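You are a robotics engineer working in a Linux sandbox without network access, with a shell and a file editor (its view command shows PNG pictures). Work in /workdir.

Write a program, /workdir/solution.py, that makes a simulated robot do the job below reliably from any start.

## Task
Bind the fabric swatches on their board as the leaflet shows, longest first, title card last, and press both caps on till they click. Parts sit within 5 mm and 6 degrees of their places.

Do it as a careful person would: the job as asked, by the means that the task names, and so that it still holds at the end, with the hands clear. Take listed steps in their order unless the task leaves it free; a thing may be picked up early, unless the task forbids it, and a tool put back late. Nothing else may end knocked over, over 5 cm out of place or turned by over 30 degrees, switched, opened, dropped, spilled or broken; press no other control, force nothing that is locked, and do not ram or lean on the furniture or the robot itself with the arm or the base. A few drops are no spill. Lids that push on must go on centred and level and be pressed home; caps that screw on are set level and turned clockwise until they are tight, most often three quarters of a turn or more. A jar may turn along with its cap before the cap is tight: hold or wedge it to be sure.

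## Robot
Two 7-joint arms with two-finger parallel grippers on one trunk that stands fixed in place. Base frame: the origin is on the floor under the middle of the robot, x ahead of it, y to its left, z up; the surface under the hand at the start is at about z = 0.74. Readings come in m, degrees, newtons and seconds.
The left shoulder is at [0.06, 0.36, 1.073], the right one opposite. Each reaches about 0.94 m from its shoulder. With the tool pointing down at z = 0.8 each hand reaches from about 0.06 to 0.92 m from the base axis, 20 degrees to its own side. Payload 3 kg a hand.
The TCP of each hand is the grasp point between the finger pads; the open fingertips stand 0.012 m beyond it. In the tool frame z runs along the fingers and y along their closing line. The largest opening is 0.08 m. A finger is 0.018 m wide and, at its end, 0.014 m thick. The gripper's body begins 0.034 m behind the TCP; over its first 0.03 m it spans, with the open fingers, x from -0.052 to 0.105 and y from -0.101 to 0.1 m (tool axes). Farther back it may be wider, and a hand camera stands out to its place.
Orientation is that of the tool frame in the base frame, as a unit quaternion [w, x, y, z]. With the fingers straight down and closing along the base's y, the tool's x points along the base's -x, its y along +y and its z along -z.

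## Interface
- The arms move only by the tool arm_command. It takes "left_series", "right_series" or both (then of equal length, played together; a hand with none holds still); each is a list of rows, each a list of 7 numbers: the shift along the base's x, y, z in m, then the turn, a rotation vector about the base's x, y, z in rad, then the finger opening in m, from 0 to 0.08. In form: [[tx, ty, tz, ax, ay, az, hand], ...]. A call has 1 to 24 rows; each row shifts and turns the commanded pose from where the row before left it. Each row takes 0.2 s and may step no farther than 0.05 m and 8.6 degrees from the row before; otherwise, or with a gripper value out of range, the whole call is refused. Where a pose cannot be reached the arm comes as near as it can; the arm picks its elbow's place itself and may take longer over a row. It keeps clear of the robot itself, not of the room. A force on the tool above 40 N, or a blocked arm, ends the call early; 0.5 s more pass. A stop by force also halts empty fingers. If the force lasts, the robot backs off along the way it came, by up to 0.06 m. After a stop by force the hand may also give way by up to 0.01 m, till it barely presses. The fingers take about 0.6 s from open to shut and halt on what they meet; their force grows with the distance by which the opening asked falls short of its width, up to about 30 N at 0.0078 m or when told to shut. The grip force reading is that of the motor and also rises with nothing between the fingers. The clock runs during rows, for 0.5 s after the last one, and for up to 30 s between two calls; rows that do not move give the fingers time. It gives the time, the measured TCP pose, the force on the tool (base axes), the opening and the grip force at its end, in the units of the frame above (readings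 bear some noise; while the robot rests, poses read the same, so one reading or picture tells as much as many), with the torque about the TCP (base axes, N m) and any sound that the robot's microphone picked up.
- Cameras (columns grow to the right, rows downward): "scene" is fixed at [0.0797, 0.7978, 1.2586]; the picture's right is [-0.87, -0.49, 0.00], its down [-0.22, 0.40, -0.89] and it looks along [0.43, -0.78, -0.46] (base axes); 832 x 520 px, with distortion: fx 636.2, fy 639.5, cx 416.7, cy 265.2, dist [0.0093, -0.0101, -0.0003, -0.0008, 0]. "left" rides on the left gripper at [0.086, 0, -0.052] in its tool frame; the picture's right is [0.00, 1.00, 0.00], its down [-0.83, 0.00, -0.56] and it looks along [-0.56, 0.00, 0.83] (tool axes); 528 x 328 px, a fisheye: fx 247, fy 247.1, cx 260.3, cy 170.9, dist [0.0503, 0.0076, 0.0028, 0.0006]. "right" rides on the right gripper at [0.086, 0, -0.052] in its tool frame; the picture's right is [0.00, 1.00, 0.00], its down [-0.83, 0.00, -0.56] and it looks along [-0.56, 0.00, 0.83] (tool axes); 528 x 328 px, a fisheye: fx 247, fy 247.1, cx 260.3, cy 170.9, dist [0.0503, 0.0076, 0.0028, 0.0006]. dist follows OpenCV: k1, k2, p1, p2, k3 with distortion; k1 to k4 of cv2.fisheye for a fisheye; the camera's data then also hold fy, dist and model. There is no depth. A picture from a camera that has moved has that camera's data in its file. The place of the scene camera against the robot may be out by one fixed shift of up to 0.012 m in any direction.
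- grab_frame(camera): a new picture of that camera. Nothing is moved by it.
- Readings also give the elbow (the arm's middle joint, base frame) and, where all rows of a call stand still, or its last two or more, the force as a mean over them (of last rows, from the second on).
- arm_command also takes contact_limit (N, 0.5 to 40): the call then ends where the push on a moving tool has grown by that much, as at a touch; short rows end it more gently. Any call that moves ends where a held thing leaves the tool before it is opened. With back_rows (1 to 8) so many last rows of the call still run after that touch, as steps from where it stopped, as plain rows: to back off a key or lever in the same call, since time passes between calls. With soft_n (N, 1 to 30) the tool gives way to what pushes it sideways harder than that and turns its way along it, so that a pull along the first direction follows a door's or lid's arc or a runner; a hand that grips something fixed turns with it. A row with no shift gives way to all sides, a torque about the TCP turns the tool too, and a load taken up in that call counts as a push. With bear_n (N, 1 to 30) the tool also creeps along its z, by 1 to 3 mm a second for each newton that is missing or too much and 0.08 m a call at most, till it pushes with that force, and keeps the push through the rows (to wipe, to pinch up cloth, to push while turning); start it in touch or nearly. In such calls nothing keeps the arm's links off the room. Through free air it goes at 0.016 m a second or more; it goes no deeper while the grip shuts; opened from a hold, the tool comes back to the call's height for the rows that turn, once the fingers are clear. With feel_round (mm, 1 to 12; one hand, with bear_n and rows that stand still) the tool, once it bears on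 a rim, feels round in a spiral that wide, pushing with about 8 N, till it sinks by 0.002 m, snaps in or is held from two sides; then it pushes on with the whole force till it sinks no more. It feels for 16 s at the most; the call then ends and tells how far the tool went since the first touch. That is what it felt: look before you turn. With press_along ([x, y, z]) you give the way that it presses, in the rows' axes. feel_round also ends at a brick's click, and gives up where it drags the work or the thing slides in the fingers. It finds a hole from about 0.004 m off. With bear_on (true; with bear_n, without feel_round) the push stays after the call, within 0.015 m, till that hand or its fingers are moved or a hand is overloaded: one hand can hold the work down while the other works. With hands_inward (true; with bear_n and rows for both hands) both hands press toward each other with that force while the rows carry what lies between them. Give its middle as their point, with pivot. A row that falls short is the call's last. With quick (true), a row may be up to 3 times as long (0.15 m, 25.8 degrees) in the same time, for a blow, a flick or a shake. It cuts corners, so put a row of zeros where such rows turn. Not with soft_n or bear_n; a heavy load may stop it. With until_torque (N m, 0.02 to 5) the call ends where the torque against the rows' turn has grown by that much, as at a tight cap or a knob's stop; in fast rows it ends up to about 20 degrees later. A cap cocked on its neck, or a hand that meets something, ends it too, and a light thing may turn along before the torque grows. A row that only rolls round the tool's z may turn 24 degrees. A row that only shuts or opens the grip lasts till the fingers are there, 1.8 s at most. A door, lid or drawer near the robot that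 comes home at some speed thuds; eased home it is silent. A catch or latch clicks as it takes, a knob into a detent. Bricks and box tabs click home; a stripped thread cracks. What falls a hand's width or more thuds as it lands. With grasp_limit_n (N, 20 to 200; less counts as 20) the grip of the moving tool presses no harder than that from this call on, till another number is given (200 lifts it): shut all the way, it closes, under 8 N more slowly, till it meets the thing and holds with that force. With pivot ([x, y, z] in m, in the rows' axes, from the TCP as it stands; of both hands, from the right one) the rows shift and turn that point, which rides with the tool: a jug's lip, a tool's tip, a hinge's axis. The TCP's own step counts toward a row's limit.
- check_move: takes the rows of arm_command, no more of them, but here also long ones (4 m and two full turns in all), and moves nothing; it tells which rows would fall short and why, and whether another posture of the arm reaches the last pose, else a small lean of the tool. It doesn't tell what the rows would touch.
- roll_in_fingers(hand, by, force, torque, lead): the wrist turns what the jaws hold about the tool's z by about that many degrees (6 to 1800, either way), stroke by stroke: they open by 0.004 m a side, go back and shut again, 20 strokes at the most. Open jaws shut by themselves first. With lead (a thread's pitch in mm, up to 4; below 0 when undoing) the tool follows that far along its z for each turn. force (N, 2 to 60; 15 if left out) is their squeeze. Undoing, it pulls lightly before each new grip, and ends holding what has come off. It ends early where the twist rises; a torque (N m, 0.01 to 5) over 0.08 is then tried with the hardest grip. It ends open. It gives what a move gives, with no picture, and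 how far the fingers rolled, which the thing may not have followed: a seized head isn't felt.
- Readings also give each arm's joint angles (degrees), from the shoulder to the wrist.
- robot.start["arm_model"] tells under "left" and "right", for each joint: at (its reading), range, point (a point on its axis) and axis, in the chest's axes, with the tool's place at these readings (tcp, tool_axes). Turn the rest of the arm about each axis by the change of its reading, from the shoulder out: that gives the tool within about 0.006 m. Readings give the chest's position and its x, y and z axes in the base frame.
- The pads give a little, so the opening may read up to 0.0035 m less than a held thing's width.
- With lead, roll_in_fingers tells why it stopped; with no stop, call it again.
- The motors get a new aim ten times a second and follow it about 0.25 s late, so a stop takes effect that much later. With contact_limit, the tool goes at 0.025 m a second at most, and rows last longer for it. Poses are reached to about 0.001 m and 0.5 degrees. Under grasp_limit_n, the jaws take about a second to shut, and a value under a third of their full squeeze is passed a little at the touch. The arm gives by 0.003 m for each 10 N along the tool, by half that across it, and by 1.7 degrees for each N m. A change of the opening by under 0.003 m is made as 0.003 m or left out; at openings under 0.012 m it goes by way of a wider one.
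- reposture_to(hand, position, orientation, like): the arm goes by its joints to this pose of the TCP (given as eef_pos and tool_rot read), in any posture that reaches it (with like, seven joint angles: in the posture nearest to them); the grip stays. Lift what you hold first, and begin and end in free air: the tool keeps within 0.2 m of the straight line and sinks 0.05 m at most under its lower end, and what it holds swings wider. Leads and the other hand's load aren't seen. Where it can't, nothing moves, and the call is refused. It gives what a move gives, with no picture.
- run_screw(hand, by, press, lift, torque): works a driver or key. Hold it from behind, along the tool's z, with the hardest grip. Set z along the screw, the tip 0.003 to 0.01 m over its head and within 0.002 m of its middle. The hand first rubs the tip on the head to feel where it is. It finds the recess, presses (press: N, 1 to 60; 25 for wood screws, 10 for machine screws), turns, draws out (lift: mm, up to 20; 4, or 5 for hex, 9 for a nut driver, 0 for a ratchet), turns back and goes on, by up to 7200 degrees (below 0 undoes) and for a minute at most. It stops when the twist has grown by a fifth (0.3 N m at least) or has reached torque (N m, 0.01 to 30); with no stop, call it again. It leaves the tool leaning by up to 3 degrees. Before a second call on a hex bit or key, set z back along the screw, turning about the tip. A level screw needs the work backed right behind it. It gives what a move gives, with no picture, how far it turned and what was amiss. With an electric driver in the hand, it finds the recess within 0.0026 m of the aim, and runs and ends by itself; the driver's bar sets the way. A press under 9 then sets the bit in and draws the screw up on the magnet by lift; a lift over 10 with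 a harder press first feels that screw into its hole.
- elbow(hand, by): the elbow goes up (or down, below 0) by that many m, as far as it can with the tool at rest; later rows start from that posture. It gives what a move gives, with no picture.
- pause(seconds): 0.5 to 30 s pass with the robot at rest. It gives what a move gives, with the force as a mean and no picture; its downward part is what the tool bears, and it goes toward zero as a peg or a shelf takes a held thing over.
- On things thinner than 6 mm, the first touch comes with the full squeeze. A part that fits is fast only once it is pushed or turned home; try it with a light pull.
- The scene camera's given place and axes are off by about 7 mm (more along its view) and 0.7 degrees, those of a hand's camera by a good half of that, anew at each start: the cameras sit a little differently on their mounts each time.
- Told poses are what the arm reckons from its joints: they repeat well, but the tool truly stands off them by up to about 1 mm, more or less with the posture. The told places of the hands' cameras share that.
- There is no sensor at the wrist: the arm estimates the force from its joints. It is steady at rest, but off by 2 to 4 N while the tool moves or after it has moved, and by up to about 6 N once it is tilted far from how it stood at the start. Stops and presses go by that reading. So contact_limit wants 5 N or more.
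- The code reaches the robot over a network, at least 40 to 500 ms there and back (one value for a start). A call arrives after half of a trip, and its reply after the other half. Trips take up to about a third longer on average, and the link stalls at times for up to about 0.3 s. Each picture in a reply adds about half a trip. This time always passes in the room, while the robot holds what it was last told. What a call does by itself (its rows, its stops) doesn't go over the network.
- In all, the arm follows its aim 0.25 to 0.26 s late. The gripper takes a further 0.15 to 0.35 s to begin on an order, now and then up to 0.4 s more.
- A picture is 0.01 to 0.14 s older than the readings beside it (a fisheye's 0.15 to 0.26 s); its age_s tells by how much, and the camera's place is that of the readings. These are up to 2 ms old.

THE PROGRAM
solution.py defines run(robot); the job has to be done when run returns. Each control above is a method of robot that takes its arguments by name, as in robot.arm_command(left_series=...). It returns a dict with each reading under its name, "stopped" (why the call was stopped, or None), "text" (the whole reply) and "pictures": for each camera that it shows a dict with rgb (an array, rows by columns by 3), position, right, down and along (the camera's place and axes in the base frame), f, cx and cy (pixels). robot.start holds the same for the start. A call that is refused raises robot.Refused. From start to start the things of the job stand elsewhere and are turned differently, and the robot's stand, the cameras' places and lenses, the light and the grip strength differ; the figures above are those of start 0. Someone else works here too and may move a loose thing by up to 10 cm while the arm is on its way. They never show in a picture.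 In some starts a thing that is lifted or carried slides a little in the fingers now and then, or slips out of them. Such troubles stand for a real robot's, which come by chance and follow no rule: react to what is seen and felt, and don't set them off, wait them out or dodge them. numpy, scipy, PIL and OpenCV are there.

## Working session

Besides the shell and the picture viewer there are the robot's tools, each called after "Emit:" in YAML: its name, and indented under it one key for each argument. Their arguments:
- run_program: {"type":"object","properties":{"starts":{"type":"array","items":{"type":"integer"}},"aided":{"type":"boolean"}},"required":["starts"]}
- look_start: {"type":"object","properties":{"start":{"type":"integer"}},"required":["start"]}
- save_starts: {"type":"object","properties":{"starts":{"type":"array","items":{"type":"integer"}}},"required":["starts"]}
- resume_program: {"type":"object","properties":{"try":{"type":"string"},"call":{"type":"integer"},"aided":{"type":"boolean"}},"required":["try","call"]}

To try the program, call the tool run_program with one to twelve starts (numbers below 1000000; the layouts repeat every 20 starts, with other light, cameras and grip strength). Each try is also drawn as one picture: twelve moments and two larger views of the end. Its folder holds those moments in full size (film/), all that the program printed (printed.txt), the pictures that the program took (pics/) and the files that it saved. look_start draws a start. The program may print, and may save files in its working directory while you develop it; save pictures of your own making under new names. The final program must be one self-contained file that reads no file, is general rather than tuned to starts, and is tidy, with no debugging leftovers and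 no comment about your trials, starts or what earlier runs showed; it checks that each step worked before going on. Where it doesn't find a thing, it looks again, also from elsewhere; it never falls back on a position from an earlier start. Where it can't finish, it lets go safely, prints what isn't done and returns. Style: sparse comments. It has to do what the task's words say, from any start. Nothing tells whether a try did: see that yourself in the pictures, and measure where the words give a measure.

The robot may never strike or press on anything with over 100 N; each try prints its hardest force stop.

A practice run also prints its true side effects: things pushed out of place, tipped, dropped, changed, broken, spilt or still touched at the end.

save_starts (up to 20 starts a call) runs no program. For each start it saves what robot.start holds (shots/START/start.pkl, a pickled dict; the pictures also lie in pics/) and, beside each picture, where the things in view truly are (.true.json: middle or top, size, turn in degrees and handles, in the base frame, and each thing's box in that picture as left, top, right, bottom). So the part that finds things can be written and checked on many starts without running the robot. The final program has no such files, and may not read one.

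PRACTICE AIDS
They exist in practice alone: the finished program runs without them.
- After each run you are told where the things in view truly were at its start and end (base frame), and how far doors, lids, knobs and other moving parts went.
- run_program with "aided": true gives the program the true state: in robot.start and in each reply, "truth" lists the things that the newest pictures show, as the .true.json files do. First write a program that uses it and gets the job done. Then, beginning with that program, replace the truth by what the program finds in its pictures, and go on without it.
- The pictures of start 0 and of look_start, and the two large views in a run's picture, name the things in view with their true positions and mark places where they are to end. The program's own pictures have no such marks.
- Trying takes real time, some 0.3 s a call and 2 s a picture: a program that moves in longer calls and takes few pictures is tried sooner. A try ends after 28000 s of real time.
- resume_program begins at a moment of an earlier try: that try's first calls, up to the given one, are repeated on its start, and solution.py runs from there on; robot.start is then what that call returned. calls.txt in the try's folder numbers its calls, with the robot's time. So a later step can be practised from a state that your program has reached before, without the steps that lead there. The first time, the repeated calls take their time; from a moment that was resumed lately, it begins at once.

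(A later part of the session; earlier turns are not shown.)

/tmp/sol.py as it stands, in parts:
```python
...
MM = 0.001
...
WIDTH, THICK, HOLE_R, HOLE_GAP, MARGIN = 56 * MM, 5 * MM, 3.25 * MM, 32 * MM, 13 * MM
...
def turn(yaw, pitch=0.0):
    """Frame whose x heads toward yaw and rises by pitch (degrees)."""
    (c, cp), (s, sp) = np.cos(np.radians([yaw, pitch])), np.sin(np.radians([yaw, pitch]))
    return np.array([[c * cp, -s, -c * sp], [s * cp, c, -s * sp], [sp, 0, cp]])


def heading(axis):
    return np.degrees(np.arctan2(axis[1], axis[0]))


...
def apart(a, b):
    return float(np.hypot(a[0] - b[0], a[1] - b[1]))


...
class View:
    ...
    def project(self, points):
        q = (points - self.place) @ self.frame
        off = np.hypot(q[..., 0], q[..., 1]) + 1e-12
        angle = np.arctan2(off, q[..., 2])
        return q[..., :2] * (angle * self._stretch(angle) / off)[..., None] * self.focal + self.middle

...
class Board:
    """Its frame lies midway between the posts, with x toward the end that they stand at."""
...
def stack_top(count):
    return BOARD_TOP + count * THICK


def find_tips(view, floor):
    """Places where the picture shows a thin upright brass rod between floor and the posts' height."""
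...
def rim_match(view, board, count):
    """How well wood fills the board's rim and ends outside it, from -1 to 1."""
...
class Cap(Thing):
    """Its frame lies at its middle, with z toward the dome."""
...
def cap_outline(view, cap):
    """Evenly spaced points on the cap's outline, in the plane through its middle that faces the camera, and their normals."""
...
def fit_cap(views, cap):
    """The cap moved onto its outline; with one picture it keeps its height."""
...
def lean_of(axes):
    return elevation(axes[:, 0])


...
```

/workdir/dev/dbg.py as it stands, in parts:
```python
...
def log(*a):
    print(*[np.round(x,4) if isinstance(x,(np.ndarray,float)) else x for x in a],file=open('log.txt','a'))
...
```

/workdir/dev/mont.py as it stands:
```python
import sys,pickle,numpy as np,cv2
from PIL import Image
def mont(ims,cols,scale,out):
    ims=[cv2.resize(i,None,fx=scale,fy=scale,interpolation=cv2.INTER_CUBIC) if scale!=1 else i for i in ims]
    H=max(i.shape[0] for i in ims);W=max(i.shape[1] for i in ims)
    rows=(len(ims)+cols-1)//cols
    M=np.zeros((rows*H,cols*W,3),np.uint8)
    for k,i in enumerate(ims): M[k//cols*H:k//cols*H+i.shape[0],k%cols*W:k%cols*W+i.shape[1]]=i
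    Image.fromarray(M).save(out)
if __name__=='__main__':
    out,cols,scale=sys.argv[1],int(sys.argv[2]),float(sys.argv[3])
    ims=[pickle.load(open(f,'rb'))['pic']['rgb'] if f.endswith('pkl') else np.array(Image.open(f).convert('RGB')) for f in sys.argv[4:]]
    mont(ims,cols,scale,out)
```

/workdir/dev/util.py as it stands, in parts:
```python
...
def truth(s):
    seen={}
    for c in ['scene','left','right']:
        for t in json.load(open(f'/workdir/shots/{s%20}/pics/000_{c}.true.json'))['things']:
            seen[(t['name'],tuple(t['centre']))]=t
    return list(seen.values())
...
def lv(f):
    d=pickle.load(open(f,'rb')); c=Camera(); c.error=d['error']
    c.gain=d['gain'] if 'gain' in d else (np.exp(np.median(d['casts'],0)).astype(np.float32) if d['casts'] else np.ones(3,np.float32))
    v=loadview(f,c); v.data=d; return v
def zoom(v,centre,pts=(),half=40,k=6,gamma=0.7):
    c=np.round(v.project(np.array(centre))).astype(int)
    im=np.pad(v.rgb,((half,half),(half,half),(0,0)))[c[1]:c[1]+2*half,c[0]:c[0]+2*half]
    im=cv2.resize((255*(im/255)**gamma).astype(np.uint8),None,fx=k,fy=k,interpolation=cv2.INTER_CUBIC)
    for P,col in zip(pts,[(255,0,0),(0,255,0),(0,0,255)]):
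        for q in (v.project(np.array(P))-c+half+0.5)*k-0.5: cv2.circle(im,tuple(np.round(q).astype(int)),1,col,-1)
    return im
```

View /tmp/m.png

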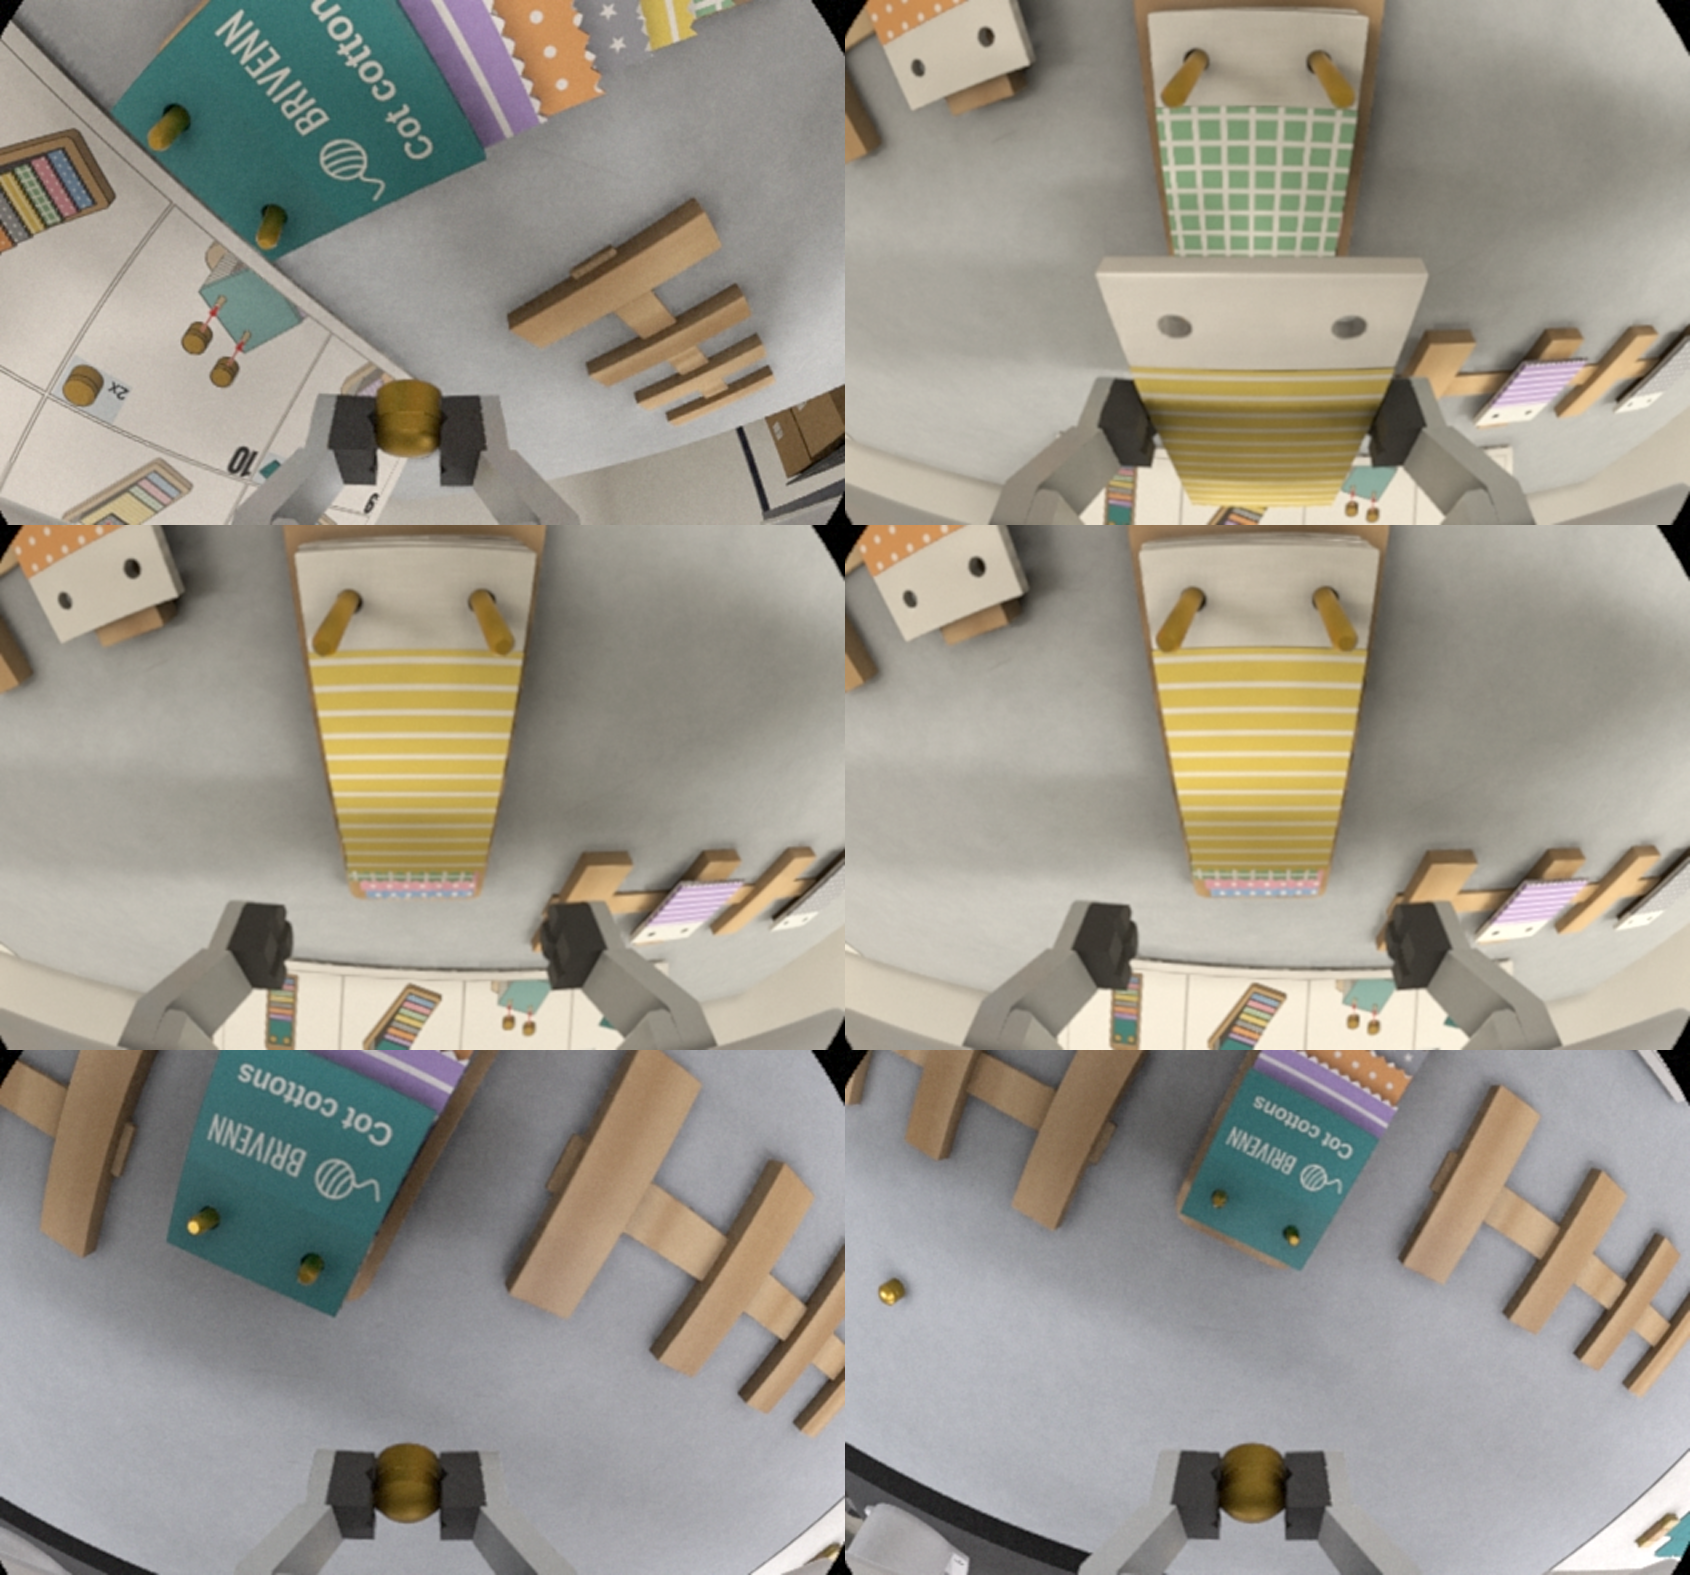

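```bash
cd /workdir; cat > /tmp/t1.py <<'E'
import sys; sys.path.insert(0,'/workdir/dev')
from util import *
for f,c in [('017_start9/v079',8),('017_start15/v040',3),('017_start15/v047',4),('017_start15/v048',4),('017_start12/v117',8),('017_start12/v118',8),('017_start12/v045',4),('017_start12/v041',4),('017_start12/v090',7)]:
    v=lv(f'/workdir/runs/{f}.pkl')
    tips=find_tips(v,stack_top(c))
    print(f,[(np.round(t[:2]*1000,1).tolist(),round(s,2)) for t,s in tips])
    for a,_ in tips:
        for b,_ in tips:
            if abs(apart(a,b)-HOLE_GAP)<4*MM:
                B=Board(a,b,1); print('    ',round(B.yaw),round(apart(a,b)*1000,1),round(rim_match(v,B,c),2))
print(v.truth[:2])
E
python /tmp/t1.py
cat > /tmp/t2.py <<'E'
import sys,re; sys.path.insert(0,'/workdir/dev')
from util import *
for r in sorted(glob.glob('/workdir/runs/017_start*')):
    L=open(r+'/log.txt').read().split('\n'); print(r)
    for i,l in enumerate(L):
        if l.startswith('PICK_CAP True'): print('  pick')
        if l.startswith('REGARD_CAP') and 'None' not in l:
            f=L[i-1].split()[1]; v=lv(r+'/'+f)
            T=[t for t in v.truth if 'cap' in t['name']]
            if not T: continue
            t=min(T,key=lambda t:np.linalg.norm(np.array(t['centre'])-v.tcp))
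            h=heading(v.axes[:,1])+90
            tr=(np.array(t['centre'])-v.tcp)@turn(h)*1000
            est=np.array(eval(l.split(' ',1)[1]))
            print('    ',f,'lean %.0f'%lean_of(v.axes),'true',np.round(tr,1),'est',est,'err',np.round(est-tr,1),'tilt',t['tilt'])
        if "'contact_limit': 7}" in l and 'op 0.01' in l: print('       down', 'STOP' in l, re.search(r'\[[^\]]*\]',l).group(0))
E
python /tmp/t2.py
```

```text
017_start9/v079 [([786.3, -5.3], 1.28), ([787.4, 26.6], 1.21), ([787.3, 26.5], 0.74), ([700.3, 25.3], 0.67), ([864.8, 66.2], 0.55), ([851.1, 44.7], 0.55), ([721.0, 13.5], 0.41), ([781.4, -5.5], 0.4), ([783.4, 24.1], 0.33), ([714.6, 22.0], 0.31), ([815.1, -25.9], 0.3), ([819.5, -29.4], 0.27)]
     178 32.0 -0.57
     178 31.9 -0.69
     -175 29.6 -0.67
     55 35.4 -0.56
     -2 32.0 0.0
     -11 32.6 -0.33
     -2 31.9 0.0
     -10 32.5 -0.33
     169 32.6 -0.68
     170 32.5 -0.68
     176 29.7 -0.67
     5 29.6 0.0
     -4 29.7 0.0
     -125 35.4 -0.71
017_start15/v040 [([629.2, 80.1], 1.08), ([626.2, 112.1], 1.05), ([608.5, 114.4], 0.33), ([634.1, 77.1], 0.31), ([630.4, 116.2], 0.3), ([612.1, 74.7], 0.28), ([630.2, 31.8], 0.22)]
     -175 32.1 0.0
     5 32.1 -0.71
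     13 35.8 -0.73
     -167 35.8 -0.23
017_start15/v047 [([627.2, 112.6], 1.07), ([630.3, 79.9], 1.05), ([632.4, 115.7], 0.33), ([607.1, 114.3], 0.32), ([635.8, 78.0], 0.3), ([610.9, 75.7], 0.29), ([626.6, 34.2], 0.23), ([625.4, 41.4], 0.21)]
     6 32.8 0.57
     14 35.6 -0.57
     -174 32.8 0.0
     177 35.8 0.2
     -3 35.8 -0.54
     -166 35.6 0.2
017_start15/v048 [([626.2, 112.0], 1.05), ([630.5, 79.6], 1.02), ([607.2, 114.5], 0.32), ([632.6, 115.6], 0.3), ([610.9, 75.8], 0.29), ([635.7, 77.8], 0.27), ([626.7, 34.2], 0.21), ([625.6, 41.1], 0.2)]
     8 32.6 -0.29
     16 35.4 -0.71
     -172 32.6 0.2
     -164 35.4 -0.2
017_start12/v117 [([670.1, 40.6], 1.3), ([672.8, 72.6], 1.28), ([706.5, 24.2], 0.44), ([699.7, 24.4], 0.43), ([723.4, 22.4], 0.41), ([693.0, 24.9], 0.36), ([670.7, 27.3], 0.36), ([671.8, 40.5], 0.29), ([673.6, 71.6], 0.25), ([679.7, 26.2], 0.23), ([720.4, 22.7], 0.22)]
     175 32.1 0.0
     61 33.7 -0.6
     174 31.2 0.0
     -5 32.1 -0.62
     -2 32.1 -0.64
     -95 35.9 -0.82
     -119 33.7 -0.45
     -96 29.1 -0.73
     -120 32.3 -0.64
     -95 30.5 -0.71
     85 30.5 -0.38
     85 35.9 -0.35
     84 29.1 -0.41
     178 32.1 0.0
     60 32.3 -0.66
     177 31.1 0.0
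     -6 31.2 -0.68
     -3 31.1 -0.62
017_start12/v118 [([673.0, 72.9], 1.14), ([670.5, 40.8], 1.07), ([564.2, 231.1], 0.43), ([736.3, 30.3], 0.32), ([736.0, 36.9], 0.31), ([565.4, 235.8], 0.31), ([737.3, 44.2], 0.3), ([741.6, 29.6], 0.3), ([726.5, 82.2], 0.3), ([683.9, 85.2], 0.28)]
     -5 32.2 -0.82
     175 32.2 0.0
017_start12/v045 [([672.7, 73.2], 1.1), ([670.1, 41.2], 1.04), ([676.4, 75.0], 0.35), ([673.6, 39.4], 0.3), ([666.1, 44.5], 0.21)]
     -5 32.1 -0.71
     1 33.8 -0.67
     -13 29.5 -0.71
     175 32.1 0.0
     169 34.4 0.2
     -11 34.4 -0.43
     -4 35.8 0.0
     -19 32.3 -0.71
     -179 33.8 0.2
     176 35.8 0.0
     167 29.5 0.0
     161 32.3 -0.2
017_start12/v041 [([672.1, 74.0], 1.08), ([669.4, 41.8], 1.03)]
     -5 32.3 -0.71
     175 32.3 0.0
017_start12/v090 [([672.9, 73.2], 1.21), ([670.3, 41.2], 1.21), ([653.2, 78.1], 0.32), ([671.7, 72.6], 0.26)]
     -5 32.1 0.0
     175 32.1 0.0
     177 31.5 0.0
     -3 31.5 0.0
[{'name': 'swatch board', 'centre': [0.738, 0.052, 0.771], 'size': [0.072, 0.195, 0.062], 'yaw': 85.0, 'tilt': 0, 'foot_top_z': [0.74, 0.802]}, {'name': 'fabric swatch', 'centre': [0.741, 0.052, 0.754], 'size': [0.056, 0.168, 0.005], 'yaw': 86.0, 'tilt': 0, 'foot_top_z': [0.752, 0.757]}]
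/workdir/runs/017_start1
  pick
     v076.pkl lean 14 true [ 1.2  0.8 -7.9] est [ 1.2  0.2 -7.3] err [-0.  -0.6  0.6] tilt 4
     v077.pkl lean 14 true [ 1.5  0.5 -7.6] est [ 1.3  0.4 -7.3] err [-0.2 -0.1  0.3] tilt 4
       down False [0.7455, 0.0156, 0.8113]
  pick
     v085.pkl lean 5 true [-0.3  0.  -5.5] est [-0.4  0.5 -5.9] err [-0.1  0.5 -0.4] tilt 1
     v086.pkl lean 5 true [-0.5 -0.1 -6.2] est [-0.2  0.4 -5.9] err [0.3 0.5 0.3] tilt 0
       down False [0.7472, -0.0161, 0.8101]
/workdir/runs/017_start12
  pick
     v117.pkl lean 5 true [-0.5  0.6 -6.3] est [-0.4 -0.5 -6.1] err [ 0.1 -1.1  0.2] tilt 0
     v120.pkl lean 5 true [-0.4  0.1 -5.9] est [-1.  -0.3 -6.1] err [-0.6 -0.4 -0.2] tilt 0
     v121.pkl lean 5 true [-0.3 -0.2 -6.4] est [-1.  -0.5 -7.4] err [-0.7 -0.3 -1. ] tilt 0
     v122.pkl lean 5 true [ 0.1 -0.2 -7. ] est [-0.9 -0.2 -7.4] err [-1.  -0.  -0.4] tilt 0
       down False [0.6708, 0.0411, 0.8111]
  pick
     v150.pkl lean 5 true [ 0.   0.  -6.1] est [ 1.3 -0.4 -5.4] err [ 1.3 -0.4  0.7] tilt 0
     v151.pkl lean 5 true [ 0.2 -0.9 -6.2] est [ 1.9 -1.2 -5.4] err [ 1.7 -0.3  0.8] tilt 0
     v152.pkl lean 5 true [-0.5  0.3 -6.3] est [ 1.4 -0.6 -5.4] err [ 1.9 -0.9  0.9] tilt 0
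       down True [0.6725, 0.0723, 0.816]
     v153.pkl lean 5 true [-0.2  0.7 -6.8] est [ 0.9 -0.2 -5.4] err [ 1.1 -0.9  1.4] tilt 0
     v154.pkl lean 5 true [ 0.3  0.1 -7. ] est [ 2.  -0.2 -5.4] err [ 1.7 -0.3  1.6] tilt 1
     v155.pkl lean 5 true [-0.8  0.4 -7.5] est [ 2.5 -0.4 -5.4] err [ 3.3 -0.8  2.1] tilt 1
       down False [0.6735, 0.0739, 0.8096]
/workdir/runs/017_start15
  pick
     v083.pkl lean 5 true [-7.3 -0.1 -7.7] est [-5.1  0.3 -6.1] err [2.2 0.4 1.6] tilt 5
     v084.pkl lean 5 true [-7.5 -0.2 -7.8] est [-5.1  0.8 -6.1] err [2.4 1.  1.7] tilt 5
       down True [0.6321, 0.0795, 0.8175]
     v085.pkl lean 5 true [-7.5 -0.2 -8.3] est [-6.   0.6 -6.1] err [1.5 0.8 2.2] tilt 5
     v086.pkl lean 5 true [-7.5 -0.4 -7.5] est [-5.8  0.8 -6.1] err [1.7 1.2 1.4] tilt 5
       down False [0.6346, 0.0771, 0.8103]
  pick
     v094.pkl lean 5 true [-0.3 -0.6 -6.3] est [-1.4  0.5 -5.9] err [-1.1  1.1  0.4] tilt 0
     v095.pkl lean 5 true [-0.5 -0.1 -6.6] est [-1.4  0.6 -5.9] err [-0.9  0.7  0.7] tilt 0
       down False [0.626, 0.1127, 0.8102]
/workdir/runs/017_start16
  pick
     v078.pkl lean 23 true [-1.8  0.5 -8.5] est [-0.8  0.7 -7.8] err [1.  0.2 0.7] tilt 0
     v079.pkl lean 23 true [-1.8  0.6 -8.2] est [-0.1  0.9 -7.8] err [1.7 0.3 0.4] tilt 1
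       down False [0.7838, 0.0272, 0.8119]
  pick
     v087.pkl lean 14 true [ 0.8  0.9 -7. ] est [-0.2 -0.2 -7.4] err [-1.  -1.1 -0.4] tilt 0
     v088.pkl lean 14 true [ 1.2  0.6 -6.4] est [-0.8  0.2 -7.4] err [-2.  -0.4 -1. ] tilt 0
       down False [0.7841, -0.0045, 0.8115]
/workdir/runs/017_start19
  pick
     v095.pkl lean 32 true [-0.5  0.6 -8.5] est [ 0.2 -0.4 -8.2] err [ 0.7 -1.   0.3] tilt 0
     v096.pkl lean 32 true [-0.1  0.2 -8.9] est [ 0.5 -0.5 -8.2] err [ 0.6 -0.7  0.7] tilt 0
       down False [0.6463, 0.17, 0.8127]
  pick
     v104.pkl lean 5 true [ 0.1  0.1 -6.2] est [ 0.3 -0.8 -6.3] err [ 0.2 -0.9 -0.1] tilt 0
     v105.pkl lean 5 true [ 0.2 -0.3 -6.3] est [ 0.2 -1.1 -6.3] err [ 0.  -0.8  0. ] tilt 0
       down False [0.6408, 0.1381, 0.8111]
/workdir/runs/017_start9
  pick
     v079.pkl lean -14 true [ 1.   0.4 -7. ] est [-0.6  0.6 -7.6] err [-1.6  0.2 -0.6] tilt 1
     v081.pkl lean -12 true [ 1.4  0.3 -7.4] est [-0.3  1.2 -8.4] err [-1.7  0.9 -1. ] tilt 2
     v082.pkl lean -14 true [ 0.4 -0.3 -7.8] est [-1.8  0.6 -8.4] err [-2.2  0.9 -0.6] tilt 1
     v083.pkl lean -13 true [ 0.4  0.3 -7.8] est [-2.4  0.5 -8.4] err [-2.8  0.2 -0.6] tilt 0
       down False [0.7867, 0.0251, 0.8171]
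     v084.pkl lean -12 true [ 1.1  1.2 -7.5] est [-1.1  0.7 -8.4] err [-2.2 -0.5 -0.9] tilt 2
     v085.pkl lean -13 true [ 0.3 -0.1 -7.4] est [-1.8  0.5 -8.4] err [-2.1  0.6 -1. ] tilt 0
       down True [0.7859, 0.0243, 0.8173]
     v086.pkl lean -12 true [ 0.9  0.1 -7.4] est [-1.9  0.6 -8.5] err [-2.8  0.5 -1.1] tilt 2
     v087.pkl lean -14 true [ 0.4  0.  -7.8] est [-1.4  0.5 -8.4] err [-1.8  0.5 -0.6] tilt 0
     v088.pkl lean -14 true [-0.1  0.4 -7.9] est [-1.4  0.9 -8.4] err [-1.3  0.5 -0.5] tilt 0
       down False [0.7877, 0.0279, 0.8131]
  pick
     v096.pkl lean 14 true [-0.2 -0.4 -7.6] est [-1.  -0.3 -8.5] err [-0.8  0.1 -0.9] tilt 0
     v097.pkl lean 14 true [-0.3 -0.4 -7.6] est [-1.1 -0.2 -8.5] err [-0.8  0.2 -0.9] tilt 0
       down False [0.7881, -0.0035, 0.8121]
```

```bash
cd /workdir; cat > /tmp/t3.py <<'E'
import sys,re; sys.path.insert(0,'/workdir/dev')
from util import *
ims=[]
for r,fs in (('017_start12',(149,150,151,152)),('017_start9',(78,79,82,83)),('017_start16',(77,78,79,88))):
    for k,i in enumerate(fs):
        v=lv(f'/workdir/runs/{r}/v{i:03d}.pkl')
        T=[t for t in v.truth if 'cap' in t['name']]
        t=min(T,key=lambda t:np.linalg.norm(np.array(t['centre'])-v.tcp))
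        c=fit_cap([v],Cap(np.array(t['centre']),turn(0)))
        loc=(c.place-v.tcp)@v.axes-(v.place-v.tcp)@v.axes
        print(r,i,'angle*dist %.2f'%(np.arctan2(-loc[0],loc[2])*103.7),'side %.2f'%(loc[1]*1000),round(c.support,2),v.project(c.place).round(1))
        ims.append(zoom(v,v.tcp+0.006*v.axes[:,2],[cap_outline(v,c)[0]],half=40,k=5))
mont(ims,4,1,'/tmp/m.png')
E
python /tmp/t3.py
```

```text
017_start12 149 angle*dist 101.67 side -3.01 0.59 [251.9 267.1]
017_start12 150 angle*dist 101.17 side -3.41 0.48 [251.3 266.1]
017_start12 151 angle*dist 100.73 side -3.35 0.55 [251.3 265.3]
017_start12 152 angle*dist 100.82 side -3.16 0.54 [251.7 265.2]
017_start9 78 angle*dist 100.38 side -2.74 0.64 [254.8 262.7]
017_start9 79 angle*dist 100.53 side -2.73 0.66 [254.8 262.9]
017_start9 82 angle*dist 100.17 side -2.56 0.56 [254.9 262.5]
017_start9 83 angle*dist 100.25 side -2.64 0.49 [254.7 262.6]
017_start16 77 angle*dist 101.16 side -2.07 0.63 [256.2 265.9]
017_start16 78 angle*dist 101.26 side -2.11 0.65 [256.4 266.4]
017_start16 79 angle*dist 100.96 side -1.98 0.58 [256.5 265.7]
017_start16 88 angle*dist 98.56 side 1.38 0.63 [263.9 258.2]
```

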